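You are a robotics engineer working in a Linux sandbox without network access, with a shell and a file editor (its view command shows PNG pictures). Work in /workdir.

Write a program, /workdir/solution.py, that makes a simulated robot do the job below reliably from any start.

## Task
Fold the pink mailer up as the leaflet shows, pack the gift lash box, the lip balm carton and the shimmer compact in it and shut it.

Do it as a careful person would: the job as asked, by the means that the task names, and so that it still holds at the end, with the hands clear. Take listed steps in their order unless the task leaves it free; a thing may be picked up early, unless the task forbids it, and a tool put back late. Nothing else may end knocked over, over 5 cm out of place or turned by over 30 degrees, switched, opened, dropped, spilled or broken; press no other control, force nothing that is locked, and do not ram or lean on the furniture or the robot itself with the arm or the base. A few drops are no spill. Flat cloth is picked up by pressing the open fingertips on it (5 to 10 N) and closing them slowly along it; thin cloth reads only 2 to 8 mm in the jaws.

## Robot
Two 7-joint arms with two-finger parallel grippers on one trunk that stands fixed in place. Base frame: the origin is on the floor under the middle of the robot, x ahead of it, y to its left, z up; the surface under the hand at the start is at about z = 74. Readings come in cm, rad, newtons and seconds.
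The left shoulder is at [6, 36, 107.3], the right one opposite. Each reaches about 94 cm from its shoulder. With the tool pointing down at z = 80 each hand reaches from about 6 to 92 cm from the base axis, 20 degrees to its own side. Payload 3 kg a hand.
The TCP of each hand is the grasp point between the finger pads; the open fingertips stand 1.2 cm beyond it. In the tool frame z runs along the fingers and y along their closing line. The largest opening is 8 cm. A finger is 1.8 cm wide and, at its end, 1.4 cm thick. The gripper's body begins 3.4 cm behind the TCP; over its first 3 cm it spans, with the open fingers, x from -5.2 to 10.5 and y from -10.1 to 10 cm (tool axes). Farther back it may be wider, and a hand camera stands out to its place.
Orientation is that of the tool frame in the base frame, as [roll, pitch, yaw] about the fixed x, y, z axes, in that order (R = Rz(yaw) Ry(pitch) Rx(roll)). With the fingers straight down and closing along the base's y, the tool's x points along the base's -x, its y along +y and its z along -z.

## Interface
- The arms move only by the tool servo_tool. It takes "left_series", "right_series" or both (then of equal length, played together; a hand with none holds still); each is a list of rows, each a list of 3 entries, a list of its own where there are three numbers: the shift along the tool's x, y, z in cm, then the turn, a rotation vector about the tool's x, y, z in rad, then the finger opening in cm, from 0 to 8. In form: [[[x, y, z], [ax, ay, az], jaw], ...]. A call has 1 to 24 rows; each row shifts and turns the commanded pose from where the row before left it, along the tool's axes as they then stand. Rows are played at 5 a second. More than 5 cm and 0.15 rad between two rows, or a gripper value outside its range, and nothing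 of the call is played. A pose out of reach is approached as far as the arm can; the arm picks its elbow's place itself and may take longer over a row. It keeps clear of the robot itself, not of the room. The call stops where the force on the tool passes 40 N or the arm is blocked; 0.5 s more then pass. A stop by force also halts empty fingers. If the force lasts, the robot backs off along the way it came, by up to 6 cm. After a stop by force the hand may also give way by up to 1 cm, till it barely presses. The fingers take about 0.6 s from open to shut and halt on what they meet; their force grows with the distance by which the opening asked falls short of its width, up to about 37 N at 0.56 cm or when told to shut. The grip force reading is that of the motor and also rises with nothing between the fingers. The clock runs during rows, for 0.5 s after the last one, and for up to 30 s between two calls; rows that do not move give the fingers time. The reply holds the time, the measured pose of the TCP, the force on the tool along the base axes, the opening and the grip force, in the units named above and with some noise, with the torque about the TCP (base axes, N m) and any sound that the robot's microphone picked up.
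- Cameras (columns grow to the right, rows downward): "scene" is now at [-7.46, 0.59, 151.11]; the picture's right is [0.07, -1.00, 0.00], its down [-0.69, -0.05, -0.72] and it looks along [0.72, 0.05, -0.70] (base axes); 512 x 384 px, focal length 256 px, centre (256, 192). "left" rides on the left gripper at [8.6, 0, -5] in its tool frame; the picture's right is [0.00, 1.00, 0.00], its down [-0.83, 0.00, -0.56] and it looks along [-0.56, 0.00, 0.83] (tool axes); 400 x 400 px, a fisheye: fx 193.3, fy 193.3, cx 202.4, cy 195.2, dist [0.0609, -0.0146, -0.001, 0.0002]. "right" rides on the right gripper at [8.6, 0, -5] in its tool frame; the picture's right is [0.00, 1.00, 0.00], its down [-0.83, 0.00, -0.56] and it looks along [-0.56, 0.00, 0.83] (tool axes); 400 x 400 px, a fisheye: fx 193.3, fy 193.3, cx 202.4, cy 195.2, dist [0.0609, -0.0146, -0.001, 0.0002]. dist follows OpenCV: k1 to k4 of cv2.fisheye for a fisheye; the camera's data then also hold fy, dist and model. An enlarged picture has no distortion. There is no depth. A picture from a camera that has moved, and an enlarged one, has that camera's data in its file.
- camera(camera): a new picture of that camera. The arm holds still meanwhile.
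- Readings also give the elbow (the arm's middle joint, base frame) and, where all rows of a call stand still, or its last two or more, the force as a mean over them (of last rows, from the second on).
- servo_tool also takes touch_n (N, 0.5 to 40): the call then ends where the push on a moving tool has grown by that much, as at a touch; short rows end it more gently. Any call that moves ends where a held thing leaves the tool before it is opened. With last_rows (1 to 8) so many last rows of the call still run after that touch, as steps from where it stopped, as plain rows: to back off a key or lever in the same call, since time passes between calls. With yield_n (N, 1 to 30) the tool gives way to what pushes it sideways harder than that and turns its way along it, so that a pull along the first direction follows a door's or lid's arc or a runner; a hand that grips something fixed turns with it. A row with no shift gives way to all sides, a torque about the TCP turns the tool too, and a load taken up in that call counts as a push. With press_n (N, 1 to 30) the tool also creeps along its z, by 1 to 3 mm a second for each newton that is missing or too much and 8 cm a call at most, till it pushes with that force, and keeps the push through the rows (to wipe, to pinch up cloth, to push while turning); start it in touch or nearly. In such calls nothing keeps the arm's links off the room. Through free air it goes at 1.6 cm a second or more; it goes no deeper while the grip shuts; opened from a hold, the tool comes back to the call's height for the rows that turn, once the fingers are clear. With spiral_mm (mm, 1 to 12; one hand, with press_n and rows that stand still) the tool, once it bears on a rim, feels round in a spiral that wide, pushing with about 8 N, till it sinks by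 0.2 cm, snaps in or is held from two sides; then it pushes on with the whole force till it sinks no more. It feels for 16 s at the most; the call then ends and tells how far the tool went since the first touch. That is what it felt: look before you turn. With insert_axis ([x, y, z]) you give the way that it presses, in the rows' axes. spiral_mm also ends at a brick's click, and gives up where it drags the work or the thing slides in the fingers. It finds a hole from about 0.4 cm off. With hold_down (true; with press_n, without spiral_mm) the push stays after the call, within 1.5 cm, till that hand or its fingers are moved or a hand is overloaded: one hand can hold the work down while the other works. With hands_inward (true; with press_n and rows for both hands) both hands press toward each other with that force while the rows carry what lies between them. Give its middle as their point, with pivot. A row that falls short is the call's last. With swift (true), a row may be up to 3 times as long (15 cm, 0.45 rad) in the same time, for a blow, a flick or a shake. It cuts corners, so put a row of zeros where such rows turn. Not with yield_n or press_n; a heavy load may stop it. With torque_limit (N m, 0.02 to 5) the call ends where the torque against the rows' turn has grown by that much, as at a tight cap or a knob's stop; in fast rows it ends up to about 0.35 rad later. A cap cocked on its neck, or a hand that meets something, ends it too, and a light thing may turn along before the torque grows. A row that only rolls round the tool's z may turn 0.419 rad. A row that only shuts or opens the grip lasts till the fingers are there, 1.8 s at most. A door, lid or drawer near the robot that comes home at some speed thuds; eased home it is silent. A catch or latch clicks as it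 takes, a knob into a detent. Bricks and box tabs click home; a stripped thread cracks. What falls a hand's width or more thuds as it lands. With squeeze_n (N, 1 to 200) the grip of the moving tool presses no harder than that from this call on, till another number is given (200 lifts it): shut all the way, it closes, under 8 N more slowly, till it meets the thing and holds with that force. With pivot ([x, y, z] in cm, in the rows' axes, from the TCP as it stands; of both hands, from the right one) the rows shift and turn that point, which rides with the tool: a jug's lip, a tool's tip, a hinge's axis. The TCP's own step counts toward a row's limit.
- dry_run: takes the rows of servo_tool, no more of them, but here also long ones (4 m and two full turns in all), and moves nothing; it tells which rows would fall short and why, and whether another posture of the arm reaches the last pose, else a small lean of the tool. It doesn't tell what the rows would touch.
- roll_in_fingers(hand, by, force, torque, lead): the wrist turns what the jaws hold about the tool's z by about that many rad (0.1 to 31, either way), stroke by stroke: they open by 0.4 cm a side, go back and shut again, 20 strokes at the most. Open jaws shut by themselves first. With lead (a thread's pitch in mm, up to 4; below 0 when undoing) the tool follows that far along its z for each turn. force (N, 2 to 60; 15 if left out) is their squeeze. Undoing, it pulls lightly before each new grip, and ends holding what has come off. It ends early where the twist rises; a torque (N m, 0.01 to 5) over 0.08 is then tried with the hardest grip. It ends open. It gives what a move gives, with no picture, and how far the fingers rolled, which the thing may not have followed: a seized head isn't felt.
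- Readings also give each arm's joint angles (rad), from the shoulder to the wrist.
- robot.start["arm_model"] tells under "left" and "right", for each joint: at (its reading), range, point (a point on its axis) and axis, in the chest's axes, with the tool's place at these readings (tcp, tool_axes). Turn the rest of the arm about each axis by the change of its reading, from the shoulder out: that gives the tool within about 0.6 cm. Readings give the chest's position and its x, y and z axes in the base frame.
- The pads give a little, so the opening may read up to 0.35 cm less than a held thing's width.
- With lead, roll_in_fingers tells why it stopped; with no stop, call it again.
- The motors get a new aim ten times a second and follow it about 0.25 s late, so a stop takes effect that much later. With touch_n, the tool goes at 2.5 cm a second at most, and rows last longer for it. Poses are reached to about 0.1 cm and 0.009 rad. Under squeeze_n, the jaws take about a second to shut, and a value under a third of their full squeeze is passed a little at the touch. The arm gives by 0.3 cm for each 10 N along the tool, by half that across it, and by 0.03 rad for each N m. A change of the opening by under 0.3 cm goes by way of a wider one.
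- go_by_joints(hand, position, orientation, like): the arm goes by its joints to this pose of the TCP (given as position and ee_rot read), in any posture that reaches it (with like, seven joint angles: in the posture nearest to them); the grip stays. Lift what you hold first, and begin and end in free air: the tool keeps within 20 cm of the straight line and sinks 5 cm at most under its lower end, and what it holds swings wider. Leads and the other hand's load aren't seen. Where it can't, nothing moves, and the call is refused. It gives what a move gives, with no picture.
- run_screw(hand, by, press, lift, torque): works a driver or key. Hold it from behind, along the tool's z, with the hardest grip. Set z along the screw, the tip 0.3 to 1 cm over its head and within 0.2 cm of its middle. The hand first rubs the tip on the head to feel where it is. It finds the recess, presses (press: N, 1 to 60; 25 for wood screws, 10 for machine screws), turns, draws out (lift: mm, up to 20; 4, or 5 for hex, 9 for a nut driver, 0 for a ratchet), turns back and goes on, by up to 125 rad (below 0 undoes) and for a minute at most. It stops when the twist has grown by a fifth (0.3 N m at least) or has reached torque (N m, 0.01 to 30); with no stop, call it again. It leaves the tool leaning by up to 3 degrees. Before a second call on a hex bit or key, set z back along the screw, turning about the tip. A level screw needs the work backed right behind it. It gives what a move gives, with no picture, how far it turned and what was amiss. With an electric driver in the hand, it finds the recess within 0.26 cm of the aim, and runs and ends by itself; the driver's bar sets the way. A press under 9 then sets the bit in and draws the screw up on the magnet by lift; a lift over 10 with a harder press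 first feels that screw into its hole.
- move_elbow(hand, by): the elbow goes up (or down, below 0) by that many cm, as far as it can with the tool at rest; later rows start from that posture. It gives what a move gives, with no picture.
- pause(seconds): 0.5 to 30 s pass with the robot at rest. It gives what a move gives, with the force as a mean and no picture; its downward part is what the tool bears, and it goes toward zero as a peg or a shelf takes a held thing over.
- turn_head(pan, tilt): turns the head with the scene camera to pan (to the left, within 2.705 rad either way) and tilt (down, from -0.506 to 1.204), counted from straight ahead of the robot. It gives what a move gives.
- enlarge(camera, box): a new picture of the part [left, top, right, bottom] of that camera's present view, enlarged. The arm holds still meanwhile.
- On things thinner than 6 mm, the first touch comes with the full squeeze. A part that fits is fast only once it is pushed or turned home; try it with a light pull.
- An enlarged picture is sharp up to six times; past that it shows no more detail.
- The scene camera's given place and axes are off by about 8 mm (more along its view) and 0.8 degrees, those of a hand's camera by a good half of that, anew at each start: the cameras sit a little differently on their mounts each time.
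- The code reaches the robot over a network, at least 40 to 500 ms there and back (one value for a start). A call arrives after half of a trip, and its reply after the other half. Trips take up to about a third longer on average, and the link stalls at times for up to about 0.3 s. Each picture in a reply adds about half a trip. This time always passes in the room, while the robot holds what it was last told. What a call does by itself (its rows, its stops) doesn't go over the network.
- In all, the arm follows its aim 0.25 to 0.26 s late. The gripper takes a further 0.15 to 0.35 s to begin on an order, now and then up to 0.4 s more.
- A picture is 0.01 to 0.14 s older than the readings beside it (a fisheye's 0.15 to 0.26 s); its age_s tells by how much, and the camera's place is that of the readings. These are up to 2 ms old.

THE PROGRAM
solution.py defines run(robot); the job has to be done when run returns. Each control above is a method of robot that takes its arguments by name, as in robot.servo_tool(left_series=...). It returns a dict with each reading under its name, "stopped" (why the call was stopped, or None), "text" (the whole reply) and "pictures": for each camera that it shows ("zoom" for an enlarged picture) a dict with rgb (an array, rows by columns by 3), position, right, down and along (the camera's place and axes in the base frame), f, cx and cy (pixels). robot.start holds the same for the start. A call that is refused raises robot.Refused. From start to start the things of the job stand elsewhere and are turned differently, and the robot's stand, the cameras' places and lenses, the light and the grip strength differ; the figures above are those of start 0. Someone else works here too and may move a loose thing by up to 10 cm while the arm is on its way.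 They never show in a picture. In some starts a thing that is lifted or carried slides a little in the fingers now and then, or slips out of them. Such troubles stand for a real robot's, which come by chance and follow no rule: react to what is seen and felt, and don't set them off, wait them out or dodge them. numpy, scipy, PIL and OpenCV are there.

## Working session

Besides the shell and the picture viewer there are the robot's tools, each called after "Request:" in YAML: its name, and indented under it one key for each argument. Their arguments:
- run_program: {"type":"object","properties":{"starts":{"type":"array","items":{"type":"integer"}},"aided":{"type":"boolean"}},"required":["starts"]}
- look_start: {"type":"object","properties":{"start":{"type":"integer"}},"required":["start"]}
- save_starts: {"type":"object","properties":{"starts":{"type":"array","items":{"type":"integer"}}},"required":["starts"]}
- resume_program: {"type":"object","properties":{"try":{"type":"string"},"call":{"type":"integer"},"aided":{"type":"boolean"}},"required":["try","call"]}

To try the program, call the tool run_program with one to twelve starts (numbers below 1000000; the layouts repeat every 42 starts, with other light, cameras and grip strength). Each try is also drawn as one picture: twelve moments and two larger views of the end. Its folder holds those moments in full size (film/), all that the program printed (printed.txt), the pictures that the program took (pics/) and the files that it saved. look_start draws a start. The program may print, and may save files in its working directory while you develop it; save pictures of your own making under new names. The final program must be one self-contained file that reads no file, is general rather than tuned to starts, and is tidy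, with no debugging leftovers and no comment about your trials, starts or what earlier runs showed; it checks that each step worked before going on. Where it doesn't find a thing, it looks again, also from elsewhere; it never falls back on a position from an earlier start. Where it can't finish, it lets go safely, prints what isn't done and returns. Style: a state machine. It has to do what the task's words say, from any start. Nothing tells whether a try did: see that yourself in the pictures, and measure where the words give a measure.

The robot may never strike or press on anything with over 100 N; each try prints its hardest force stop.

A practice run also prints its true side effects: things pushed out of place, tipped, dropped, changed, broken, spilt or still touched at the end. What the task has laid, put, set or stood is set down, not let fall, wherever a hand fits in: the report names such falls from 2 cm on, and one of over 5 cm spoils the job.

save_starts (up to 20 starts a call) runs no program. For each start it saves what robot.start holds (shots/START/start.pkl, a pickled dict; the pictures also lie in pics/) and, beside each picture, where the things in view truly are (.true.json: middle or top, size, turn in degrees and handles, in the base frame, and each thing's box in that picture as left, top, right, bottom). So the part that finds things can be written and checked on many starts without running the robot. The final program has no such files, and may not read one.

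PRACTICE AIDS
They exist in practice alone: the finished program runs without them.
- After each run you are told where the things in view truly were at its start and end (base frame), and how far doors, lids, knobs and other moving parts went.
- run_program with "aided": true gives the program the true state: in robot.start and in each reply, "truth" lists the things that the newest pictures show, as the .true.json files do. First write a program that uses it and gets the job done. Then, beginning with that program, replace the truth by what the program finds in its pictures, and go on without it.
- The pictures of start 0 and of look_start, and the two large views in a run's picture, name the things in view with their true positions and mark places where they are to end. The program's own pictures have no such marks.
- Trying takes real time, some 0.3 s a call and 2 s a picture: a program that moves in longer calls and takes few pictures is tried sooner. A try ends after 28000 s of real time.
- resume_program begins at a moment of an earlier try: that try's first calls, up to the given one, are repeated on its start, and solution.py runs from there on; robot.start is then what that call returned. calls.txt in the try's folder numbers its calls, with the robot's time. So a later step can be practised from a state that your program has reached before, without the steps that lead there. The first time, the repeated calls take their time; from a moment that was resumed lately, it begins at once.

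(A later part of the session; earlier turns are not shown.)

```bash
cd /workdir; for s in 0 13; do echo "--- $s"; grep -v '^ *$' runs/057_start$s/printed.txt | awk '/== pack/{p=1} p' | cut -c1-190 | head -90; done
```

```text
--- 0
== pack ['gift lash box'] #270 t637
. #271 let_go:1182 r e[ 0.02  0.   -0.25] 0d F[ 0.  1. -0.] w3.02/0
. #272 let_go:1184 r e[ 0.1  -0.13 -0.13] 0d F[-1.  1. -1.] w3.02/0
. #273 withdraw:1143 r e[-0.17  0.07  0.06] 0d F[-1.  0. -0.] w8.04/0
. #274 pack:1526 l e[0.02 0.1  0.13] 0d F[-1. -0. -0.] w8.01/0
. #275 step_aside:1147 r e[-0.15  0.15 -0.01] 0d F[0. 1. 1.] w8.04/0
L17 #279 t653 pack a0.79 1s (51.0,14.7,-90.5) err[-0.08 -0.17 -0.16] LID=-0 fr=86 ba=86 |
. #283 pick_up:1549 r e[-0.11  0.18 -0.02] 0d F[-1. -0. -0.] w6.88/0
. #285 pick_up:1551 r e[-0.23  0.27  0.05] 0d F[-0. -0. -1.] w6.88/0
. #287 pick_up:1559 r e[-0.01 -0.19 -0.04] 0d F[-1.  1. -0.] w6.88/0
. #288 pick_up:1560 r e[ 0.25 -0.12 -0.13] 0d F[ 0.  0. -0.] w6.88/0
. #289 pick_up:1561 r e[ 0.22 -0.16  0.81] 0d F[ 0. -0.  0.] w6.88/0
. #290 pick_up:1562 r e[-0.01 -0.01  0.01] 0d F[-0.  0.  0.] w6.88/0
. #291 pick_up:1563 r e[-0.08 -0.04  0.  ] 0d F[ 0. -0. -0.] w4.36/17
. #292 put_in:1572 r e[ 0.09  0.06 -0.07] 0d F[ 0. -0.  0.] w4.36/18
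L18 #295 t677 put_in a0.77 1s (51.0,14.7,-90.5) err[-0.08 -0.14 -0.08]  |
. #296 put_in:1576 r e[-0.04 -0.13  0.06] 0d F[ 0. -0.  0.] w4.36/17
. #297 put_in:1578 r e[ 0.13 -0.07  0.2 ] 0d F[-1. -1. -0.] w4.36/17
. #298 put_in:1579 r e[ 0.13 -0.09  0.19] 0d F[ 0.  0. -0.] w5.09/0
. #299 put_in:1580 r e[ 0.24 -0.07  0.21] 0d F[-1. -1.  0.] w7.99/0
. #301 put_in:1582 r e[-0.07 -0.07  0.02] 1d F[-0. -0. -0.] w7.99/0
   lies [-5.19  0.09  1.1 ] -91.0
== pack ['lip balm carton'] #301 t693
. #302 pack:1526 l e[ 0.04  0.01 -0.04] 0d F[0. 0. 1.] w8.01/0
. #303 step_aside:1147 r e[ 0.22  0.04 -0.14] 1d F[0. 0. 0.] w7.99/0
L19 #306 t697 pack a0.78 1s (51.0,14.7,-90.5) err[-0.08 -0.18 -0.13] LID=-0 fr=86 ba=86 |
. #309 pick_up:1549 r e[-0.04 -0.13  0.15] 0d F[ 0. -0.  0.] w6.88/0
. #310 pick_up:1551 r e[-0.14 -0.01  0.2 ] 0d F[0. 0. 1.] w6.88/0
. #313 pick_up:1559 r e[ 0.05 -0.08  0.04] 0d F[-0.  0. -1.] w6.88/0
. #314 pick_up:1560 r e[ 0.06 -0.09  0.14] 0d F[ 0. -0.  1.] w6.88/0
. #315 pick_up:1561 r e[ 0.15 -0.15  0.82] 0d F[-0. -0.  0.] w6.88/0
. #316 pick_up:1562 r e[-0.08  0.05  0.02] 0d F[ 0. -0.  1.] w6.88/0
. #317 pick_up:1563 r e[-0.08  0.04  0.  ] 0d F[0. 0. 1.] w4.45/18
. #318 put_in:1572 r e[-0.08  0.07 -0.09] 0d F[ 0. -1. -1.] w4.45/17
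L20 #321 t727 put_in a0.75 1s (47.8,15.4,-108.6) err[-0.   -0.15  0.12]  |
  #322 heard: thud, thud, thud
. #322 put_in:1576 r e[-0.09  0.14  0.17] 0d F[ 0.  0. -0.] w4.45/17
. #323 put_in:1578 r e[-0.1   0.14 -0.03] 0d F[-0.  0. -0.] w4.45/17
. #324 put_in:1579 r e[-0.1   0.14 -0.02] 0d F[-0. -0. -0.] w5.14/0
. #325 put_in:1580 r e[ 0.18 -0.03  0.08] 0d F[-1.  0. -1.] w8.00/0
. #327 put_in:1582 r e[ 0.01 -0.06 -0.07] 0d F[ 0. -1.  0.] w8.00/0
   lies [ 4.97 -0.19  0.8 ] -109.0
== pack ['shimmer compact'] #327 t743
. #328 pack:1526 l e[-0.11  0.08 -0.26] 0d F[0. 1. 0.] w8.01/0
! #330 step_aside:1147 r e[-0.51  0.21  0.14] 0d F[-0.  0.  0.] w8.00/0 q[ 0.  -0.6 -0.5  2.7 -0.3  1.  -0.2]
L21 #334 t751 pack a0.04 3s (19.6,34.6,-47.0) err[ 22.9    7.48 -43.2 ]  |
Could not pack the shimmer compact: the mailer is not seen where it should be.
== recover [] #334 t751
. #335 step_aside:1147 r e[-0.01  0.07  0.04] 0d F[-0. -0. -0.] w8.00/0
. #336 free_hands:1222 l e[ 0.05 -0.01  0.01] 0d F[ 0. -0. -1.] w8.01/0
. #337 free_hands:1224 l e[ 0.05 -0.06  0.01] 0d F[ 0. -0. -0.] w8.01/0
. #338 step_aside:1147 l e[-0.1   0.15 -0.11] 0d F[-0.  0. -0.] w8.01/0
. #340 withdraw:1143 r e[-0.04  0.04  0.21] 0d F[ 0. -1.  0.] w8.00/0
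! #342 withdraw:1143 l e[-0.57  0.59  0.  ] 0d F[-1.  0.  1.] w8.01/0 q[ 0.7  1.3  0.3  0.5 -0.2  1.4  0.3]
L22 #345 t778 recover a0.13 3s (19.6,34.6,-47.0) err[ 93.44 -18.78  47.09]  |
Could not let go and look again: the mailer is not seen where it should be.
== recover [] #345 t778
. #346 free_hands:1222 r e[ 0.09 -0.04  0.03] 0d F[-1.  1.  0.] w8.00/0
. #347 free_hands:1224 r e[ 0.18  0.05 -0.12] 0d F[-0.  0. -0.] w8.00/0
! #349 step_aside:1147 r e[ 0.54  0.39 -0.13] 0d F[ 0. -0. -0.] w8.00/0 q[-0.4 -0.5  0.   2.7  0.   1.  -0.4]
. #350 free_hands:1222 l e[ 0.07  0.03 -0.18] 0d F[ 1.  0. -0.] w8.01/0
   text: left joints allow a turn about the tool's z of: [4.014, -1.745]
! #352 free_hands:1224 l e[-0.04  0.14 -3.82] 0d F[-0.  0. -0.] w8.01/0 q[ 0.7  1.2  0.2  0.5 -0.2  1.5  0.3]
TROUBLE the left hand fell 4 cm short
   true (19.6,34.6,-47.0) 
HALT
--- 13
== pack ['gift lash box'] #269 t549
. #270 let_go:1182 r e[ 0.07  0.01 -0.03] 0d F[-0. -0. -0.] w3.03/0
. #271 let_go:1184 r e[-0.08 -0.16 -0.17] 0d F[ 0. -1.  0.] w3.03/0
. #272 withdraw:1143 r e[ 0.03 -0.01 -0.06] 0d F[-0.  0. -0.] w8.01/0
. #273 pack:1526 l e[-0.04 -0.05 -0.11] 0d F[ 0. -1.  0.] w8.00/0
! #275 step_aside:1147 r e[-0.2   0.38 -0.15] 0d F[0. 0. 0.] w8.01/0 q[-0.  -0.6 -0.4  2.7 -0.3  1.  -0.2]
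L17 #279 t563 pack a0.79 1s (50.8,15.0,-89.5) err[-0.07 -0.23 -0.26] LID=0 fr=86 ba=86 |
. #282 pick_up:1549 r e[-0.28 -0.01  0.09] 0d F[-0.  0.  1.] w6.93/0
. #283 pick_up:1551 r e[ 0.07  0.19 -0.19] 0d F[-0.  1.  1.] w6.93/0
. #285 pick_up:1559 r e[-0.09  0.12 -0.04] 0d F[ 0. -0.  0.] w6.93/0
. #286 pick_up:1560 r e[-0.04  0.04 -0.03] 0d F[ 0. -0. -1.] w6.93/0
. #287 pick_up:1561 r e[ 0.04 -0.04  0.82] 0d F[-1.  0. -0.] w6.93/0
. #288 pick_up:1562 r e[ 0.01 -0.03  0.01] 0d F[-1. -1. -1.] w6.93/0
. #289 pick_up:1563 r e[ 0.01 -0.03 -0.01] 0d F[-1.  1.  1.] w4.38/17
. #290 put_in:1572 r e[-0.09  0.09  0.11] 0d F[1. 0. 1.] w4.38/17
L18 #293 t582 put_in a0.77 1s (50.8,15.0,-89.7) err[-0.08 -0.2  -0.06]  |
. #294 put_in:1576 r e[ 0.18 -0.15  0.07] 0d F[ 1. -0. -1.] w4.38/18
. #295 put_in:1578 r e[-0.03 -0.12 -0.03] 0d F[ 1. -0. -0.] w4.38/18
. #296 put_in:1579 r e[-0.04 -0.12 -0.03] 0d F[-0. -1.  1.] w5.59/0
. #297 put_in:1580 r e[ 0.13 -0.06  0.04] 0d F[-0. -0.  0.] w8.01/0
. #300 put_in:1582 r e[-0.19 -0.05  0.29] 0d F[ 0. -1.  0.] w8.01/0
   lies [-5.06 -0.14  1.1 ] 90.0
== pack ['lip balm carton'] #300 t595
. #301 pack:1526 l e[-0.1   0.03  0.06] 0d F[-1.  0. -0.] w8.00/0
. #302 step_aside:1147 r e[-0.1   0.14 -0.25] 0d F[ 1. -0.  0.] w8.01/0
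L19 #306 t601 pack a0.77 0s (50.8,15.0,-89.5) err[-0.07 -0.24 -0.33] LID=0 fr=86 ba=86 |
. #309 pick_up:1549 r e[-0.1   0.19 -0.05] 0d F[0. 1. 0.] w6.88/0
. #310 pick_up:1551 r e[-0.03 -0.08 -0.06] 0d F[-0.  0. -0.] w6.88/0
. #312 pick_up:1559 r e[-0.05  0.11 -0.03] 0d F[-1.  1.  0.] w6.88/0
. #313 pick_up:1560 r e[ 0.05  0.04 -0.15] 0d F[0. 1. 0.] w6.88/0
. #314 pick_up:1561 r e[0.01 0.02 0.84] 0d F[-1.  0.  1.] w6.88/0
. #315 pick_up:1562 r e[-0.04 -0.02 -0.05] 0d F[-0. -0. -0.] w6.88/0
. #316 pick_up:1563 r e[ 0.   -0.11 -0.02] 0d F[-0. -0. -0.] w4.47/18
. #317 put_in:1572 r e[ 0.01 -0.08 -0.13] 0d F[-0.  0. -1.] w4.47/18
L20 #320 t619 put_in a0.73 1s (50.8,15.0,-89.7) err[-0.05 -0.2  -0.01]  |
. #321 put_in:1576 r e[ 0.14 -0.25  0.02] 0d F[ 0.  0. -0.] w4.47/17
. #322 put_in:1578 r e[-0.08 -0.13 -0.08] 0d F[-0.  0.  0.] w4.47/17
. #323 put_in:1579 r e[-0.08 -0.12 -0.08] 0d F[-0.  0.  0.] w5.64/0
. #324 put_in:1580 r e[-0.14 -0.22 -0.14] 0d F[-0. -0.  0.] w8.02/0
. #326 put_in:1582 r e[ 0.03 -0.08  0.16] 0d F[-1.  1.  0.] w8.02/0
   lies [ 5.42 -0.19  1.1 ] 91.0
== pack ['shimmer compact'] #326 t632
. #327 pack:1526 l e[ 0.   -0.02  0.04] 0d F[-1.  0.  0.] w8.00/0
. #329 step_aside:1147 r e[ 0.12 -0.42 -0.05] 0d F[-0.  0. -1.] w8.02/0
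L21 #333 t638 pack a0.76 1s (50.7,14.8,-89.8) err[-0.07 -0.16  0.02] LID=0 fr=86 ba=86 |
. #336 pick_up:1549 r e[-0.07  0.16 -0.21] 0d F[ 0. -0.  0.] w7.45/0
. #337 pick_up:1551 r e[ 0.01 -0.01 -0.01] 0d F[-1. -1. -0.] w7.45/0
. #339 pick_up:1559 r e[-0.01  0.01  0.09] 0d F[-0.  0.  0.] w7.45/0
. #340 pick_up:1560 r e[ 0.04 -0.03 -0.03] 0d F[ 0. -1.  0.] w7.45/0
. #341 pick_up:1561 r e[-0.07 -0.05  0.83] 0d F[-0.  1.  0.] w7.42/0
. #342 pick_up:1562 r e[ 0.09  0.02 -0.  ] 0d F[-1. -0.  0.] w7.44/0
. #343 pick_up:1563 r e[0.11 0.04 0.03] 0d F[-0. -0.  1.] w4.81/18
. #344 put_in:1572 r e[ 0.04  0.14 -0.16] 0d F[ 1.  1. -1.] w4.81/18
L22 #347 t653 put_in a0.77 1s (47.4,14.7,-109.8) err[ 0.03 -0.18 -0.16]  |
  #348 STOP stopped in row 17 (right hand): the force on the tool passed its limit at 40 N (the readings are from after th
   text: right joints allow a turn about the tool's z of: [1.396, -5.411] stops so far: 1, the hardest at 40 N stopped in row 17 (right hand): the force on the tool passed its limit at 40 N 
! #348 put_in:1576 r e[0.23 0.67 4.01] 3d F[-1.  0.  2.] w4.81/18 q[ 0.6  0.7  0.3  1.8 -0.2  0.7  1.4]
Could not pack the shimmer compact: stopped in row 17 (right hand): the force on the tool passed its limit at 40 N (the readings are from after the stop); the commanded pose is now the measu
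== recover [] #348 t658
. #349 free_hands:1219 r e[-0.05 -0.15  8.5 ] 0d F[-0.  1.  2.] w4.81/18
. #350 free_hands:1222 r e[ 0.11 -0.05 -0.06] 0d F[ 0. -0. -0.] w5.82/0
. #351 free_hands:1224 r e[-0.02  0.04  0.06] 0d F[0. 0. 0.] w5.82/0
. #352 step_aside:1147 r e[-0.05  0.11 -0.26] 1d F[ 1.  0. -0.] w8.01/0
. #354 free_hands:1222 l e[ 0.02 -0.09 -0.02] 0d F[ 1. -0. -1.] w8.00/0
. #355 free_hands:1224 l e[ 0.16 -0.09  0.16] 0d F[ 1. -0.  0.] w8.00/0
. #356 step_aside:1147 l e[-0.04  0.21  0.07] 0d F[ 0.  0. -1.] w8.00/0
. #358 withdraw:1143 r e[-0.03 -0.1  -0.03] 0d F[-0.  0.  1.] w8.01/0
. #360 withdraw:1143 l e[-0.13  0.09 -0.1 ] 0d F[ 0.  1. -0.] w8.00/0
L23 #364 t689 recover a0.69 1s (42.6,28.4,-122.5) err[ 0.04 -0.02 -0.08] LID=1 |
== pack ['shimmer compact'] #364 t689
. #365 pack:1526 l e[-0.04  0.04  0.02] 0d F[-1. -0. -0.] w8.00/0
! #367 step_aside:1147 r e[-0.22  0.36 -0.51] 0d F[ 0. -0.  0.] w8.01/0 q[ 0.1 -0.7 -0.6  2.7 -0.4  1.  -0.1]
L24 #371 t697 pack a0.66 1s (42.6,28.4,-122.5) err[ 0.02  0.04 -0.07] fr=86 LID=1 ba=86 |
. #375 pick_up:1549 r e[-0.35  0.13  0.03] 0d F[-0. -1.  0.] w7.40/0
  #376 STOP stopped in row 3 (right hand): the force on the tool passed its limit at 48 N (the readings are from after the
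   text: right joints allow a turn about the tool's z of: [2.618, -4.189] stops so far: 2, the hardest at 48 N stopped in row 3 (right hand): the force on the tool passed its limit at 48 N (
! #376 pick_up:1551 r e[-0.18  0.7   7.26] 3d F[ 0.  2. -1.] w7.40/0 q[ 0.4  0.6  0.6  1.8 -0.4  0.8  0.2]
Could not pack the shimmer compact: stopped in row 3 (right hand): the force on the tool passed its limit at 48 N (the readings are from after the stop); the commanded pose is now the measur
== recover [] #376 t704
. #377 free_hands:1222 r e[ 0.2  -0.1   0.05] 1d F[ 1. -0.  0.] w8.02/0
. #378 free_hands:1224 r e[ 0.25  0.03 -0.15] 1d F[-1. -0. -1.] w8.02/0
! #380 step_aside:1147 r e[-0.02 -0.06  0.59] 1d F[-1. -0. -0.] w8.02/0 q[-0.5 -0.6  0.   2.7  0.   1.  -0.4]
. #381 free_hands:1222 l e[-0.05 -0.09 -0.03] 0d F[ 1.  0. -0.] w8.00/0
. #382 free_hands:1224 l e[ 0.07  0.03 -0.08] 0d F[0. 0. 0.] w8.00/0
. #383 step_aside:1147 l e[-0.02 -0.09 -0.04] 0d F[-0.  1.  0.] w8.00/0
! #387 withdraw:1143 r e[-0.37  0.02  0.34] 0d F[-0.  1.  0.] w8.02/0 q[-0.5  0.2 -0.1  2.2  0.   0.7 -1.1]
. #388 withdraw:1143 l e[-0.08 -0.03  0.16] 0d F[-0.  0. -1.] w8.00/0
L25 #392 t734 recover a0.11 4s (44.2,37.0,-149.0) err[ 29.09  74.1  149.03]  |
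TROUBLE the mailer is not seen where it should be
   true (44.2,37.0,-149.0) 
```

```bash
cd /workdir; for s in 5; do echo "--- $s"; grep -v '^ *$' runs/057_start$s/printed.txt | cut -c1-230 | head -90; done
```

```text
--- 5
== survey [] #0 t0
. #1 survey:1238 r e[ 0.    0.01 -0.05] 0d F[-0.  0.  0.] w7.98/0
. #1 survey:1238 l e[ 0.04 -0.15 -0.05] 0d F[0. 1. 0.] w7.98/0
. #6 survey:1247 l e[-0.03 -0.03  0.03] 0d F[-0.  0.  0.] w7.98/0
. #6 survey:1247 r e[ 0.01 -0.02 -0.07] 0d F[-0.  0.  0.] w7.98/0
. #8 survey:1247 l e[-0.07 -0.    0.03] 0d F[-1.  0.  1.] w7.98/0
. #8 survey:1247 r e[ 0.   -0.04 -0.06] 0d F[-0.  1.  0.] w7.98/0
. #10 survey:1247 l e[-0.07  0.02  0.02] 0d F[ 0.  0. -0.] w7.98/0
. #10 survey:1247 r e[ 0.03  0.01 -0.05] 0d F[-0. -0.  0.] w7.98/0
. #12 survey:1247 r e[-0.03 -0.1  -0.19] 0d F[-0. -0. -0.] w7.98/0
. #12 survey:1247 l e[-0.11 -0.02  0.05] 0d F[-0.  0. -0.] w7.98/0
. #14 survey:1249 r e[-0.11  0.03 -0.09] 0d F[-0.  0. -1.] w7.98/0
   survey (44.6,10.3,-58.8) [0.07 0.1  0.13] edge 27.5 (41.4,-32.4,-5.7) (50.1,-33.5,171.9) (58.7,-34.3,3.9)
== fold_front [] #17 t26
. #18 step_aside:1147 r e[-0.12 -0.08 -0.07] 0d F[ 0.  1. -0.] w7.98/0
. #19 step_aside:1147 l e[-0.09  0.04  0.1 ] 0d F[-0.  1. -0.] w7.98/0
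. #21 fold_front:1266 l e[ 0.   -0.01  0.04] 0d F[-0. -0. -1.] w7.98/0
. #22 fold_front:1267 r e[ 0.   -0.04 -0.16] 0d F[-1.  0.  1.] w2.00/0
L1 #25 t44 fold_front a0.65 1s (44.5,10.3,-58.9) err[0.06 0.07 0.04] ba=-0 fr=0 LID=0 |
. #26 rest_on:752 l e[-0.06  0.03 -0.02] 0d F[ 0. -1. -1.] w7.98/0
. #27 rest_on:753 l e[-0.02  0.    0.32] 0d F[-3. -0. 13.] w7.98/0
. #28 bear:746 l e[ 0.14 -0.03  0.61] 0d F[-1.  1. 17.] w7.98/0
. #29 lift_front:1286 r e[-0.08 -0.09 -0.03] 0d F[ 0.  0. -0.] w2.00/0
. #30 lift_front:1287 r e[-0.02 -0.07  0.04] 0d F[-0.  0. -0.] w2.00/0
. #31 lift_front:1289 r e[-0.01  0.01  0.02] 0d F[-0. -0.  0.] w2.00/0
. #32 lift_front:1291 r e[-0.31 -0.23 -0.  ] 0d F[-5. -3.  2.] w2.00/0
  #33 STOP stopped in row 2 (left hand): the force on the tool passed its limit at 40 N (the readings are from after the 
! #33 lift_front:1291 r e[-0.39 -0.24  0.05] 0d F[-0.  0. -1.] w2.00/0 q[ 0.6  0.5  0.2  2.5 -0.4  0.2  0.6]
Could not fold up the front wall: stopped in row 2 (left hand): the force on the tool passed its limit at 40 N (the readings are from after the stop); the commanded pose is now the measured one.
== recover [] #33 t58
. #34 free_hands:1222 r e[-0.06  0.04 -0.06] 0d F[1. 0. 0.] w3.05/0
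. #35 free_hands:1224 r e[ 0.01 -0.03 -0.14] 0d F[-0. -0.  1.] w3.05/0
. #36 step_aside:1147 r e[0.1  0.02 0.1 ] 1d F[ 1. -1.  1.] w7.96/0
. #37 free_hands:1222 l e[ 0.05 -0.07 -0.04] 0d F[ 0. -0. -1.] w7.98/0
. #38 free_hands:1224 l e[ 0.12 -0.02 -0.  ] 0d F[ 0. -0.  1.] w7.98/0
. #39 step_aside:1147 l e[-0.04 -0.05 -0.14] 0d F[0. 0. 0.] w7.98/0
. #42 withdraw:1143 r e[ 0.02 -0.08  0.01] 0d F[-0. -0. -0.] w7.96/0
. #43 withdraw:1143 l e[-0.04  0.04 -0.04] 0d F[ 1.  0. -0.] w7.98/0
L2 #46 t86 recover a0.91 1s (44.7,10.4,-58.7) err[0.05 0.09 0.38] fr=0 |
== fold_front [] #46 t86
. #47 step_aside:1147 r e[ 0.1   0.   -0.03] 0d F[-1.  1.  0.] w7.96/0
. #48 step_aside:1147 l e[ 0.05 -0.07 -0.01] 0d F[ 0. -0.  0.] w7.98/0
. #50 fold_front:1266 l e[-0.03 -0.01  0.  ] 0d F[-1. -0.  0.] w7.98/0
. #51 fold_front:1267 r e[-0.1   0.03  0.02] 0d F[-0. -1. -1.] w1.98/0
L3 #54 t105 fold_front a0.65 1s (44.7,10.4,-58.6) err[0.06 0.05 0.16] ba=0 fr=0 LID=-0 |
. #55 rest_on:752 l e[-0.05  0.01 -0.01] 0d F[-1. -0.  0.] w7.98/0
. #56 rest_on:753 l e[-0.   -0.03  0.35] 0d F[-2. -0.  9.] w7.98/0
. #57 bear:746 l e[ 0.15 -0.09  0.76] 0d F[-2. -2. 20.] w7.98/0
. #58 lift_front:1286 r e[-0.01 -0.03  0.05] 0d F[ 0. -0.  1.] w1.98/0
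. #59 lift_front:1287 r e[-0.01 -0.09  0.02] 0d F[-0. -0.  0.] w1.98/0
. #60 lift_front:1289 r e[-0.06 -0.03  0.04] 0d F[ 0. -0.  1.] w1.98/0
  #61 STOP stopped in row 7 (left hand): the force on the tool passed its limit at 40 N (the readings are from after the 
. #61 lift_front:1291 r e[-0.24 -0.16  0.06] 0d F[-0.  0.  0.] w1.98/0
Could not fold up the front wall: stopped in row 7 (left hand): the force on the tool passed its limit at 40 N (the readings are from after the stop); the commanded pose is now the measured one.
== recover [] #61 t118
. #62 free_hands:1222 r e[-0.04 -0.    0.02] 0d F[-0.  0.  0.] w2.96/0
. #63 free_hands:1224 r e[ 0.06  0.05 -0.04] 0d F[ 0.  0. -1.] w2.96/0
. #64 step_aside:1147 r e[ 0.14  0.06 -0.12] 0d F[-0.  0.  0.] w7.98/0
. #65 free_hands:1222 l e[ 0.05 -0.11 -0.03] 0d F[-1.  1. -0.] w7.98/0
. #66 free_hands:1224 l e[ 0.01 -0.14 -0.02] 0d F[-0.  0.  0.] w7.98/0
. #67 step_aside:1147 l e[ 0.03 -0.12  0.06] 0d F[ 0. -0. -0.] w7.98/0
. #70 withdraw:1143 r e[ 0.06 -0.02 -0.02] 0d F[ 1.  0. -0.] w7.98/0
. #72 withdraw:1143 l e[-0.08  0.04 -0.03] 0d F[-1.  0.  0.] w7.98/0
L4 #75 t146 recover a0.91 1s (44.8,10.5,-58.1) err[0.09 0.11 0.16] fr=0 |
== fold_front [] #75 t146
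. #76 step_aside:1147 r e[ 0.01 -0.04 -0.01] 0d F[-0. -0. -0.] w7.98/0
. #78 step_aside:1147 l e[-0.04  0.    0.08] 0d F[-0. -1.  0.] w7.98/0
. #80 fold_front:1266 l e[ 0.01  0.02 -0.02] 0d F[-0.  0.  0.] w7.98/0
. #81 fold_front:1267 r e[-0.02  0.04  0.06] 0d F[ 1. -0.  1.] w2.01/0
L5 #84 t166 fold_front a0.64 1s (44.8,10.5,-58.2) err[0.07 0.08 0.12] ba=0 fr=0 LID=0 |
. #85 rest_on:752 l e[-0.03  0.03 -0.05] 0d F[ 0. -0. -1.] w7.98/0
. #86 rest_on:753 l e[-0.03 -0.01  0.36] 0d F[-4.  1.  8.] w7.98/0
. #87 bear:746 l e[ 0.19 -0.11  0.82] 0d F[-0. -3. 22.] w7.98/0
. #88 bear:746 l e[ 0.15 -0.01  0.67] 0d F[ 1. -1. 19.] w7.98/0
. #89 lift_front:1286 r e[ 0.01 -0.02  0.02] 0d F[ 1. -1. -0.] w2.01/0
. #90 lift_front:1287 r e[-0.1  -0.04  0.12] 0d F[-0. -1.  0.] w2.01/0
. #91 lift_front:1289 r e[-0.12 -0.09  0.09] 0d F[ 0. -0.  0.] w2.01/0
. #92 lift_front:1291 r e[-0.27 -0.19  0.12] 0d F[-5. -4.  2.] w1.99/0
  #93 STOP stopped in row 2 (left hand): the force on the tool passed its limit at 40 N (the readings are from after the 
. #93 lift_front:1291 r e[-0.21 -0.23  0.13] 1d F[0. 0. 0.] w2.01/0
TROUBLE stopped in row 2 (left hand): the force on the tool passed its limit at 40 N (the readings are from after the stop); the commanded pose is now the measured one
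   true (44.9,10.6,-57.5) 
HALT
```

```bash
cd /workdir; grep -h "survey (" runs/057_start0/printed.txt runs/057_start13/printed.txt; ls runs/057_start0/pics | awk -F_ '$1>300 && $1<345' | grep png | tr '\n' ' '; echo; ls runs/057_start13/pics | awk -F_ '$1>325 && $1<360' | grep png | tr '\n' ' '; sed -n 300,330p runs/057_start0/calls.txt | cut -c1-150
```

```text
   survey (69.0,25.3,-5.3) [0.03 0.02 0.  ] edge 42.5 (62.2,-10.9,30.4) (69.9,-6.7,24.7) (77.5,-2.4,7.3)
   survey (53.1,19.6,20.0) [ 0.02  0.07 -0.12] edge 27.5 (47.0,-10.8,195.4) (55.5,-8.6,11.9) (63.8,-6.1,3.7)
313_zoom.png 314_right.png 315_left.png 322_zoom.png 323_right.png 324_left.png 325_zoom.png 326_zoom.png 332_right.png 339_zoom.png 340_right.png 341_left.png 
328_right.png 335_zoom.png 336_right.png 337_left.png 343_right.png 349_zoom.png 350_right.png 351_left.png 352_zoom.png 353_zoom.png 356_right.png 300 690.3 s camera
301 693.1 s servo_tool
302 694.2 s servo_tool
303 697.1 s servo_tool
304 697.5 s enlarge
305 698.0 s camera
306 698.6 s camera
307 700.0 s enlarge
308 700.6 s enlarge
309 705.8 s servo_tool
310 707.5 s servo_tool
311 707.8 s camera
312 713.9 s servo_tool
313 715.5 s servo_tool
314 717.4 s servo_tool
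315 720.2 s servo_tool
316 721.3 s servo_tool
317 723.8 s servo_tool
318 726.8 s servo_tool
319 727.1 s enlarge
320 727.7 s camera
321 728.2 s camera
322 733.6 s servo_tool
323 736.1 s servo_tool
324 737.6 s servo_tool
325 740.0 s servo_tool
326 740.3 s camera
327 743.2 s servo_tool
328 744.2 s servo_tool
329 747.9 s servo_tool
330 749.3 s servo_tool
```

```bash
cd /workdir; for s in 22 23 25 26 29; do echo "--- $s"; grep -E "Could not|STOP|^!|TROUBLE|text:|lies|packed|Not done" runs/057_start$s/printed.txt | cut -c1-175; done
```

```text
--- 22
! #14 survey:1247 l e[ 0.08 -0.48  0.22] 0d F[-1.  0. -0.] w8.02/0 q[-0.6 -0.6  0.2  2.7  0.1  1.  -0.5]
! #61 carry:1195 r e[0.52 0.02 0.23] 0d F[ 1. -1.  3.] w0.26/34 q[ 1.4  0.7 -0.3  1.9 -0.4  0.4 -0.1]
! #94 start_back:1392 r e[-0.05 -0.13 -0.51] 0d F[-1.  0.  0.] w7.96/0 q[ 1.   0.8 -0.   1.5  0.   0.9  1. ]
! #96 fold_back:1345 r e[-0.01  0.17  0.42] 0d F[0. 1. 0.] w7.96/0 q[ 0.4  0.4  0.4  2.2 -0.1  0.5 -0.8]
! #160 withdraw:1143 r e[-0.39 -0.31 -0.14] 0d F[ 1. -0.  0.] w7.94/0 q[ 0.3  0.2  0.4  2.3 -0.1  0.7  0.2]
  #198 STOP stopped in row 4 (right hand): the held thing left the tool; the commanded pose is now the measured one
! #202 press:1505 r e[0.33 0.13 1.7 ] 1d F[-2. -7. 33.] w0.95/14 q[ 1.2  0.8 -0.4  1.7  0.5  0.7  0.5]
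   lies [-4.97 -0.37  1.1 ] 91.0
! #289 pick_up:1549 r e[-0.11 -0.46  0.07] 0d F[-1.  1. -1.] w6.90/0 q[-0.2  0.7  0.4  1.5 -0.3  1.   1.3]
   lies [5.13 0.15 1.1 ] 91.0
   lies [-0.17 -0.32  1.1 ] -66.0
! #419 shut:1651 r e[-0.28 -0.06 -0.37] 0d F[ 0. -0. -1.] w6.98/0 q[0.3 0.6 0.2 2.2 1.8 1.2 0.4]
! #430 step_aside:1147 r e[-0.03 -0.02  0.48] 0d F[-0.  0.  0.] w8.00/0 q[ 0.1 -0.7 -0.6  2.7 -0.4  1.1 -0.1]
The mailer is packed and shut.
--- 23
! #34 lift_front:1298 r e[-0.09 -0.47 -0.09] 0d F[-1. -5. -1.] w2.00/0 q[ 0.6  0.6 -0.1  2.1 -0.1  0.3 -0.5]
! #54 take_front:1160 r e[0.17 0.02 0.45] 1d F[-0.  2.  5.] w0.28/37 q[-0.   0.7  0.4  2.   0.   0.2 -2.4]
! #57 carry:1195 r e[0.14 0.02 0.53] 0d F[-2.  0.  3.] w0.28/37 q[ 1.8  0.9 -0.8  1.9  0.5  0.4 -0.7]
! #60 stand_front:1173 r e[ 0.09 -0.07  0.47] 0d F[-2. -1.  4.] w0.28/37 q[ 2.   1.1 -0.9  1.9  0.4  0.3 -0.5]
  #191 STOP stopped in row 24 (right hand): the held thing left the tool; the commanded pose is now the measured one
  #192 STOP stopped in row 1 (right hand): the held thing left the tool; the commanded pose is now the measured one
! #193 play:729 l e[ 0.04 -0.1   0.56] 0d F[-2.  3.  2.] w0.24/37 q[ 1.9 -0.9 -2.   2.6 -1.5  0.8 -0.4]
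  #199 STOP stopped in row 4 (right hand): the held thing left the tool; the commanded pose is now the measured one
   lies [-5.64 -0.13  1.1 ] -90.0
   lies [5.2  0.15 1.1 ] -91.0
   lies [-0.    0.01  1.1 ] 146.0
The mailer is packed and shut.
--- 25
Could not fold up the front wall: the front wall did not come up.
! #59 withdraw:1143 r e[-0.39 -0.02  0.23] 0d F[-1.  0.  0.] w8.00/0 q[ 0.3  0.3  0.2  2.1 -0.1  0.7  0. ]
! #65 step_aside:1147 r e[ 0.44 -0.04 -0.36] 0d F[-0.  0. -0.] w8.00/0 q[-0.2 -0.6 -0.2  2.7 -0.1  1.  -0.3]
! #70 fold_front:1267 r e[ 0.35 -0.29  0.22] 1d F[-1.  0. -0.] w2.02/0 q[ 0.4  0.9  0.2  1.3 -0.2  0.9 -1.2]
Could not fold up the front wall: the front wall did not come up.
! #117 step_aside:1147 l e[ 0.53 -0.03 -0.13] 0d F[ 0. -1. -0.] w7.99/0 q[-0.3 -0.5 -0.1  2.7 -0.1  1.  -0.4]
! #154 take_front:1160 r e[0.03 0.1  0.49] 0d F[0. 2. 5.] w0.27/41 q[ 0.1  1.2  0.7  1.2 -0.4  0.8 -2.8]
! #164 withdraw:1143 r e[ 0.17 -0.04 -0.43] 0d F[ 0. -0. -0.] w8.00/0 q[ 1.8  0.2 -1.   2.4  0.3  0.7  0. ]
   lies [-5.36 -0.39  1.1 ] 90.0
   lies [5.34 0.03 1.1 ] 89.0
   lies [-0.06 -0.23  1.1 ] -64.0
TROUBLE the lid does not stay shut
--- 26
  #198 STOP stopped in row 24 (right hand): the held thing left the tool; the commanded pose is now the measured one
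  #204 STOP stopped in row 4 (right hand): the held thing left the tool; the commanded pose is now the measured one
! #252 press:1505 l e[0.37 0.12 1.49] 1d F[-2.  8. 32.] w1.36/12 q[ 0.3  0.4 -0.   2.5  0.   0.2  0.2]
! #253 press:1505 l e[0.47 0.23 1.52] 1d F[ 2. 11. 33.] w1.23/1 q[ 0.3  0.4 -0.   2.5  0.   0.2  0.2]
   lies [-5.34 -0.3   1.1 ] 90.0
   lies [ 5.2  -0.18  1.1 ] 90.0
   lies [0.01 0.01 1.1 ] 14.0
The mailer is packed and shut.
--- 29
! #13 survey:1247 l e[ 0.19 -0.66  0.04] 0d F[ 0.  1. -1.] w8.02/0 q[ 0.  -0.3 -0.2  2.6 -0.1  0.8 -2. ]
! #30 fold_front:1267 r e[-0.09 -0.34 -0.35] 0d F[0. 0. 1.] w2.02/0 q[ 0.7  0.6  0.5  2.  -0.5  0.6  1.4]
  #41 STOP stopped in row 2 (left hand): the force on the tool passed its limit at 40 N (the readings are from after the 
! #41 lift_front:1298 r e[-0.23 -0.47 -0.07] 11d F[ 0.  0. -0.] w2.02/0 q[ 0.7  0.8  0.4  1.9 -0.6  0.6  1.3]
Could not fold up the front wall: stopped in row 2 (left hand): the force on the tool passed its limit at 40 N (the readings are from after the stop); the commanded pose is no
  #77 STOP stopped in row 1 (left hand): the force on the tool passed its limit at 40 N (the readings are from after the 
Could not fold up the front wall: stopped in row 1 (left hand): the force on the tool passed its limit at 40 N (the readings are from after the stop); the commanded pose is no
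! #168 rest_on:752 r e[0.21 0.39 0.08] 0d F[-0. -0.  0.] w8.03/0 q[ 0.6  0.6  0.2  2.2  0.   0.3 -0.9]
! #304 press:1505 l e[0.34 0.19 1.36] 1d F[-0.  7. 33.] w1.40/12 q[-0.   0.4  0.1  2.5 -0.2  0.2  0.2]
! #305 press:1505 l e[0.38 0.31 1.4 ] 1d F[-2.  8. 32.] w1.27/6 q[-0.   0.4  0.1  2.5 -0.2  0.2  0.2]
! #311 press:1505 l e[0.37 0.16 1.4 ] 1d F[ 2.  7. 33.] w1.19/13 q[-0.   0.4  0.1  2.5 -0.2  0.2  0.2]
! #329 let_go:1184 r e[ 0.09 -0.05 -0.51] 0d F[ 0.  0. -1.] w2.98/0 q[ 0.8  0.4  0.1  2.1 -0.1  0.6 -0.5]
   lies [-5.2  -0.06  1.1 ] 90.0
   lies [ 5.06 -0.02  1.1 ] 90.0
   lies [-0.03 -0.26  1.1 ] 66.0
! #454 take_front:1158 r e[-0.43  0.26  0.03] 0d F[ 1.  0. -0.] w3.96/0 q[ 0.9  0.7  0.1  1.8 -0.1  0.7 -0.5]
The mailer is packed and shut.
```

```bash
cd /workdir; echo 5; awk '($1>=26&&$1<=33)||($1>=55&&$1<=61)||($1>=85&&$1<=93){printf "%s L q", $1; for(i=2;i<=8;i++) printf " %.2f",$i; printf " F %.0f %.0f %.0f | R q",$9,$10,$11; for(i=12;i<=18;i++) printf " %.2f",$i; printf " F %.0f %.0f %.0f\n",$19,$20,$21}' runs/057_start5/joints.txt; echo 29;  awk '($1>=33&&$1<=41)||($1>=68&&$1<=77)||($1>=100&&$1<=114){printf "%s L q", $1; for(i=2;i<=8;i++) printf " %.2f",$i; printf " F %.0f %.0f %.0f | R q",$9,$10,$11; for(i=12;i<=18;i++) printf " %.2f",$i; printf " F %.0f %.0f %.0f\n",$19,$20,$21}' runs/057_start29/joints.txt; grep -v '^ *$' runs/057_start29/printed.txt | awk '/== fold_front/{p=1} /== fold_back/{p=0} p' | grep -v "aside\|withdraw\|free_h" | cut -c1-150; ls runs/057_start5/film
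```

```text
5
26 L q 1.01 0.59 -0.64 2.31 1.30 1.00 -2.77 F 0 -1 -1 | R q 0.52 0.27 0.33 2.57 -0.27 0.32 0.54 F 0 1 0
27 L q 1.00 0.62 -0.62 2.29 1.31 1.01 -2.78 F -3 -0 13 | R q 0.52 0.27 0.33 2.57 -0.27 0.32 0.54 F 0 0 -1
28 L q 1.00 0.62 -0.62 2.29 1.31 1.00 -2.78 F -1 1 17 | R q 0.52 0.27 0.33 2.57 -0.27 0.32 0.54 F 0 -0 0
29 L q 1.02 0.62 -0.64 2.29 1.32 1.02 -2.78 F 1 -0 15 | R q 0.60 0.43 0.21 2.52 -0.41 0.23 0.56 F 0 0 -0
30 L q 1.02 0.62 -0.64 2.29 1.32 1.02 -2.78 F 2 -0 17 | R q 0.61 0.46 0.20 2.49 -0.42 0.22 0.57 F -0 0 -0
31 L q 1.02 0.62 -0.64 2.29 1.32 1.02 -2.78 F 2 0 17 | R q 0.61 0.47 0.20 2.48 -0.42 0.22 0.57 F -0 -0 0
32 L q 1.02 0.62 -0.64 2.29 1.33 1.02 -2.78 F 2 1 17 | R q 0.60 0.47 0.20 2.47 -0.41 0.23 0.56 F -5 -3 2
33 L q 1.02 0.62 -0.64 2.29 1.32 1.02 -2.78 F -1 0 1 | R q 0.61 0.47 0.20 2.47 -0.41 0.24 0.56 F -0 0 -1
55 L q 1.00 0.59 -0.63 2.30 1.29 1.00 -2.76 F -1 -0 0 | R q 0.50 0.27 0.34 2.56 -0.28 0.34 0.54 F 0 -0 0
56 L q 1.01 0.62 -0.64 2.29 1.32 1.01 -2.78 F -2 -0 9 | R q 0.50 0.27 0.34 2.56 -0.28 0.34 0.54 F 0 -0 0
57 L q 1.00 0.62 -0.63 2.29 1.32 1.01 -2.78 F -2 -2 20 | R q 0.50 0.27 0.34 2.56 -0.28 0.34 0.54 F 0 1 0
58 L q 1.00 0.62 -0.63 2.29 1.32 1.01 -2.78 F -3 -2 22 | R q 0.56 0.43 0.24 2.50 -0.42 0.24 0.55 F 0 -0 1
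59 L q 1.00 0.62 -0.63 2.29 1.32 1.01 -2.78 F -2 -2 21 | R q 0.58 0.47 0.22 2.48 -0.43 0.23 0.56 F -0 -0 0
60 L q 1.00 0.62 -0.63 2.29 1.32 1.01 -2.78 F -2 -1 20 | R q 0.58 0.47 0.22 2.48 -0.43 0.23 0.56 F 0 -0 1
61 L q 1.00 0.62 -0.63 2.29 1.32 1.01 -2.78 F -1 0 2 | R q 0.58 0.48 0.22 2.46 -0.42 0.24 0.55 F -0 0 0
85 L q 1.00 0.60 -0.63 2.30 1.29 1.00 -2.76 F 0 -0 -1 | R q 0.24 0.31 0.56 2.54 -0.47 0.37 0.67 F 0 0 0
86 L q 0.99 0.62 -0.62 2.29 1.31 1.01 -2.77 F -4 1 8 | R q 0.24 0.31 0.56 2.54 -0.47 0.37 0.67 F -0 -0 -0
87 L q 0.99 0.62 -0.62 2.29 1.31 1.00 -2.78 F -0 -3 22 | R q 0.24 0.31 0.56 2.54 -0.47 0.37 0.67 F -0 -0 0
88 L q 0.99 0.62 -0.62 2.29 1.31 1.00 -2.78 F 1 -1 19 | R q 0.24 0.31 0.56 2.54 -0.47 0.37 0.67 F 0 -0 -0
89 L q 0.99 0.62 -0.62 2.29 1.31 1.00 -2.78 F 1 -0 19 | R q 0.36 0.47 0.41 2.48 -0.67 0.29 0.73 F 1 -1 -0
90 L q 0.99 0.62 -0.62 2.29 1.31 1.00 -2.78 F -1 -2 19 | R q 0.38 0.50 0.38 2.46 -0.69 0.28 0.74 F -0 -1 0
91 L q 0.99 0.62 -0.62 2.29 1.31 1.00 -2.78 F -0 -1 20 | R q 0.38 0.51 0.37 2.45 -0.69 0.27 0.74 F 0 -0 0
92 L q 0.99 0.62 -0.62 2.29 1.31 1.00 -2.78 F 1 -2 20 | R q 0.38 0.52 0.38 2.43 -0.68 0.29 0.73 F -5 -4 2
93 L q 0.98 0.61 -0.62 2.29 1.31 1.00 -2.77 F -0 -0 1 | R q 0.38 0.52 0.38 2.43 -0.68 0.30 0.73 F 0 0 0
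29
34 L q 0.71 0.58 -0.65 2.33 0.94 1.07 -3.04 F 0 0 -0 | R q 0.71 0.64 0.48 1.99 -0.48 0.62 1.40 F -0 0 -0
35 L q 0.70 0.60 -0.63 2.32 0.96 1.07 -3.05 F -4 0 13 | R q 0.71 0.64 0.48 1.99 -0.48 0.62 1.40 F -0 0 -0
36 L q 0.70 0.60 -0.63 2.32 0.96 1.07 -3.05 F 1 -2 19 | R q 0.71 0.64 0.48 1.99 -0.48 0.62 1.40 F 0 -1 0
37 L q 0.70 0.60 -0.63 2.32 0.96 1.07 -3.05 F -0 -2 19 | R q 0.73 0.74 0.44 1.94 -0.55 0.58 1.33 F 0 0 1
38 L q 0.70 0.60 -0.63 2.32 0.96 1.07 -3.05 F -0 -2 18 | R q 0.73 0.77 0.42 1.92 -0.55 0.57 1.33 F 0 0 1
39 L q 0.70 0.60 -0.63 2.32 0.96 1.07 -3.05 F 0 -2 19 | R q 0.74 0.78 0.42 1.91 -0.56 0.57 1.33 F -1 0 -0
40 L q 0.70 0.60 -0.63 2.32 0.96 1.07 -3.05 F 1 -2 18 | R q 0.73 0.78 0.42 1.90 -0.55 0.58 1.32 F -7 -3 4
41 L q 0.70 0.59 -0.63 2.32 0.95 1.06 -3.05 F -0 0 1 | R q 0.74 0.78 0.42 1.90 -0.55 0.59 1.32 F 0 0 -0
69 L q 0.70 0.58 -0.64 2.33 0.95 1.07 -3.04 F -0 -1 0 | R q 0.53 0.70 0.67 1.96 -0.67 0.71 1.49 F -0 -0 -1
70 L q 0.69 0.60 -0.62 2.31 0.96 1.07 -3.05 F -6 -1 14 | R q 0.53 0.70 0.67 1.96 -0.67 0.71 1.49 F -0 -0 -0
71 L q 0.68 0.60 -0.62 2.31 0.96 1.07 -3.05 F -3 -2 20 | R q 0.53 0.70 0.67 1.96 -0.67 0.71 1.49 F -1 0 -0
72 L q 0.68 0.60 -0.62 2.31 0.96 1.07 -3.05 F -3 -0 21 | R q 0.56 0.82 0.62 1.91 -0.76 0.66 1.45 F -0 0 0
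73 L q 0.68 0.60 -0.62 2.31 0.96 1.07 -3.05 F -3 -1 20 | R q 0.57 0.84 0.60 1.89 -0.77 0.65 1.45 F -1 -0 -0
74 L q 0.68 0.60 -0.62 2.31 0.96 1.07 -3.05 F -3 -0 20 | R q 0.57 0.85 0.60 1.89 -0.77 0.65 1.45 F -1 -1 -1
75 L q 0.68 0.60 -0.62 2.31 0.96 1.07 -3.05 F -3 -1 20 | R q 0.56 0.86 0.60 1.88 -0.77 0.66 1.44 F -3 0 1
76 L q 0.68 0.60 -0.62 2.31 0.96 1.07 -3.04 F -0 1 18 | R q 0.56 0.86 0.60 1.87 -0.76 0.66 1.43 F -6 -2 0
77 L q 0.68 0.60 -0.62 2.31 0.96 1.07 -3.04 F -0 -1 1 | R q 0.56 0.86 0.60 1.87 -0.76 0.66 1.43 F 0 1 0
100 L q 0.68 0.55 -0.69 2.29 0.88 1.13 -3.00 F 1 -1 0 | R q 0.53 0.72 0.66 1.96 -0.67 0.70 1.47 F 1 -0 1
104 L q 0.68 0.58 -0.63 2.31 0.94 1.07 -3.02 F 1 0 -0 | R q 0.53 0.71 0.66 1.96 -0.67 0.70 1.47 F 0 -0 -1
105 L q 0.67 0.60 -0.61 2.30 0.96 1.07 -3.03 F -4 -0 11 | R q 0.53 0.71 0.66 1.96 -0.67 0.70 1.47 F 1 0 0
106 L q 0.67 0.60 -0.61 2.30 0.96 1.07 -3.03 F -2 -3 22 | R q 0.53 0.71 0.66 1.96 -0.67 0.70 1.47 F 1 0 1
107 L q 0.67 0.60 -0.61 2.30 0.96 1.07 -3.03 F -1 -3 21 | R q 0.56 0.83 0.61 1.91 -0.76 0.65 1.43 F 1 -1 0
108 L q 0.67 0.60 -0.61 2.30 0.96 1.07 -3.03 F -1 -3 21 | R q 0.56 0.84 0.60 1.89 -0.76 0.65 1.42 F -1 0 0
109 L q 0.67 0.60 -0.61 2.30 0.96 1.07 -3.03 F -1 -3 22 | R q 0.56 0.85 0.59 1.88 -0.76 0.65 1.42 F -1 0 1
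110 L q 0.67 0.60 -0.61 2.30 0.96 1.07 -3.03 F -1 -2 21 | R q 0.56 0.85 0.59 1.87 -0.76 0.65 1.41 F -3 -1 2
111 L q 0.67 0.60 -0.61 2.30 0.96 1.07 -3.03 F 0 -0 21 | R q 0.56 0.86 0.59 1.87 -0.75 0.66 1.40 F -9 -4 3
112 L q 0.68 0.61 -0.63 2.30 0.97 1.08 -3.04 F 1 -0 21 | R q 0.63 0.87 0.56 1.79 -0.68 0.79 1.52 F -7 -3 1
113 L q 0.68 0.61 -0.63 2.30 0.97 1.08 -3.04 F 2 0 21 | R q 0.75 0.72 0.44 1.87 -0.89 0.75 1.76 F -6 -1 1
114 L q 0.68 0.61 -0.63 2.30 0.97 1.08 -3.04 F 2 0 20 | R q 0.74 0.71 0.45 1.86 -0.88 0.76 1.74 F -6 -2 2
== fold_front [] #22 t31
. #27 fold_front:1266 l e[ 0.11 -0.12  0.  ] 0d F[0. 1. 1.] w8.02/0
! #30 fold_front:1267 r e[-0.09 -0.34 -0.35] 0d F[0. 0. 1.] w2.02/0 q[ 0.7  0.6  0.5  2.  -0.5  0.6  1.4]
L1 #33 t53 fold_front a0.61 1s (43.3,26.2,-83.7) err[-0.1   0.05  0.09] ba=-0 fr=0 LID=0 |
. #34 rest_on:752 l e[-0.12  0.13 -0.1 ] 0d F[ 0.  0. -0.] w8.02/0
. #35 rest_on:753 l e[-0.07 -0.02  0.33] 0d F[-4.  0. 13.] w7.97/0
. #36 bear:746 l e[ 0.12 -0.04  0.59] 0d F[ 1. -2. 19.] w7.97/0
. #37 lift_front:1286 r e[ 0.08 -0.27  0.16] 0d F[0. 0. 1.] w2.02/0
. #38 lift_front:1287 r e[ 0.05 -0.09  0.2 ] 0d F[0. 0. 1.] w2.02/0
. #39 lift_front:1289 r e[ 0.07 -0.05  0.11] 0d F[-1.  0. -0.] w2.02/0
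. #40 lift_front:1291 r e[-0.3  -0.14  0.18] 0d F[-7. -3.  4.] w2.02/0
  #41 STOP stopped in row 2 (left hand): the force on the tool passed its limit at 40 N (the readings are from after the 
! #41 lift_front:1298 r e[-0.23 -0.47 -0.07] 11d F[ 0.  0. -0.] w2.02/0 q[ 0.7  0.8  0.4  1.9 -0.6  0.6  1.3]
Could not fold up the front wall: stopped in row 2 (left hand): the force on the tool passed its limit at 40 N (the readings are from after the stop);
== recover [] #41 t66
L2 #55 t95 recover a0.96 1s (43.6,26.3,-83.1) err[-0.08 -0.   -0.  ] fr=0 |
== fold_front [] #55 t95
. #62 fold_front:1266 l e[-0.1  -0.11 -0.01] 0d F[0. 1. 0.] w8.00/0
. #65 fold_front:1267 r e[ 0.16 -0.16  0.27] 0d F[ 0. -0.  0.] w1.99/0
L3 #68 t121 fold_front a0.62 1s (43.6,26.3,-82.9) err[-0.09 -0.02 -0.22] ba=-0 fr=0 LID=0 |
. #69 rest_on:752 l e[-0.15 -0.17 -0.12] 0d F[-0. -1.  0.] w8.00/0
. #70 rest_on:753 l e[-0.06  0.01  0.32] 0d F[-6. -1. 14.] w8.00/0
. #71 bear:746 l e[0.17 0.02 0.54] 0d F[-3. -2. 20.] w8.00/0
. #72 lift_front:1286 r e[-0.05 -0.08  0.08] 0d F[-0.  0.  0.] w1.99/0
. #73 lift_front:1287 r e[-0.08 -0.08  0.1 ] 0d F[-1. -0. -0.] w1.99/0
. #74 lift_front:1289 r e[-0.02  0.02  0.08] 0d F[-1. -1. -1.] w1.99/0
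. #75 lift_front:1291 r e[-0.32 -0.08  0.03] 0d F[-3.  0.  1.] w1.98/0
. #76 lift_front:1291 r e[-0.4  -0.13  0.03] 1d F[-6. -2.  0.] w1.99/0
  #77 STOP stopped in row 1 (left hand): the force on the tool passed its limit at 40 N (the readings are from after the 
. #77 lift_front:1291 r e[-0.39 -0.18  0.04] 1d F[0. 1. 0.] w1.99/0
Could not fold up the front wall: stopped in row 1 (left hand): the force on the tool passed its limit at 40 N (the readings are from after the stop);
== recover [] #77 t136
L4 #91 t166 recover a0.93 1s (43.9,26.4,-82.1) err[-0.07  0.03 -0.07] fr=0 |
== fold_front [] #91 t166
. #98 fold_front:1266 l e[-0.05  0.25  0.02] 0d F[0. 1. 0.] w8.00/0
. #100 fold_front:1267 r e[ 0.04 -0.08 -0.2 ] 0d F[ 1. -0.  1.] w1.98/0
L5 #103 t191 fold_front a0.61 1s (43.9,26.4,-82.0) err[-0.1   0.01 -0.29] ba=0 fr=0 LID=-0 |
. #104 rest_on:752 l e[-0.    0.24 -0.  ] 0d F[ 1.  0. -0.] w8.00/0
. #105 rest_on:753 l e[ 0.09 -0.04  0.35] 0d F[-4. -0. 11.] w8.00/0
. #106 bear:746 l e[ 0.3  -0.06  0.7 ] 0d F[-2. -3. 22.] w8.00/0
. #107 lift_front:1286 r e[ 0.01  0.01 -0.15] 0d F[ 1. -1.  0.] w1.98/0
. #108 lift_front:1287 r e[-0.   -0.04  0.13] 0d F[-1.  0.  0.] w1.98/0
. #109 lift_front:1289 r e[0.03 0.04 0.07] 0d F[-1.  0.  1.] w1.98/0
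. #110 lift_front:1291 r e[-0.28 -0.09  0.11] 0d F[-3. -1.  2.] w2.01/0
. #111 lift_front:1291 r e[-0.4  -0.06  0.12] 0d F[-9. -4.  3.] w2.05/1
. #112 lift_front:1298 r e[-0.34 -0.1  -0.01] 1d F[-7. -3.  1.] w1.91/0
. #114 lift_front:1306 r e[-0.23 -0.02  0.1 ] 0d F[-6. -2.  2.] w1.94/0
. #115 lift_front:1313 r e[-0.2  -0.12  0.1 ] 1d F[-4. -1.  2.] w1.97/0
. #117 lift_front:1315 r e[-0.02  0.    0.16] 0d F[ 0. -0. -0.] w1.97/0
. #118 lift_front:1316 r e[ 0.   -0.28  0.08] 0d F[ 0. -0. -1.] w1.97/0
. #121 fold_front:1275 l e[ 0.04  0.02 -0.12] 0d F[-0.  0.  1.] w8.00/0
. #122 fold_front:1276 l e[ 0.06  0.12 -0.11] 0d F[ 0.  0. -1.] w8.00/0
L6 #127 t238 fold_front a0.84 1s (44.0,26.5,-81.9) err[-0.07 -0.04  0.  ] fr=53 |
00_0s.png
01_6s.png
02_27s.png
03_40s.png
04_51s.png
05_65s.png
06_90s.png
07_108s.png
08_122s.png
09_143s.png
10_170s.png
11_182s.png
```

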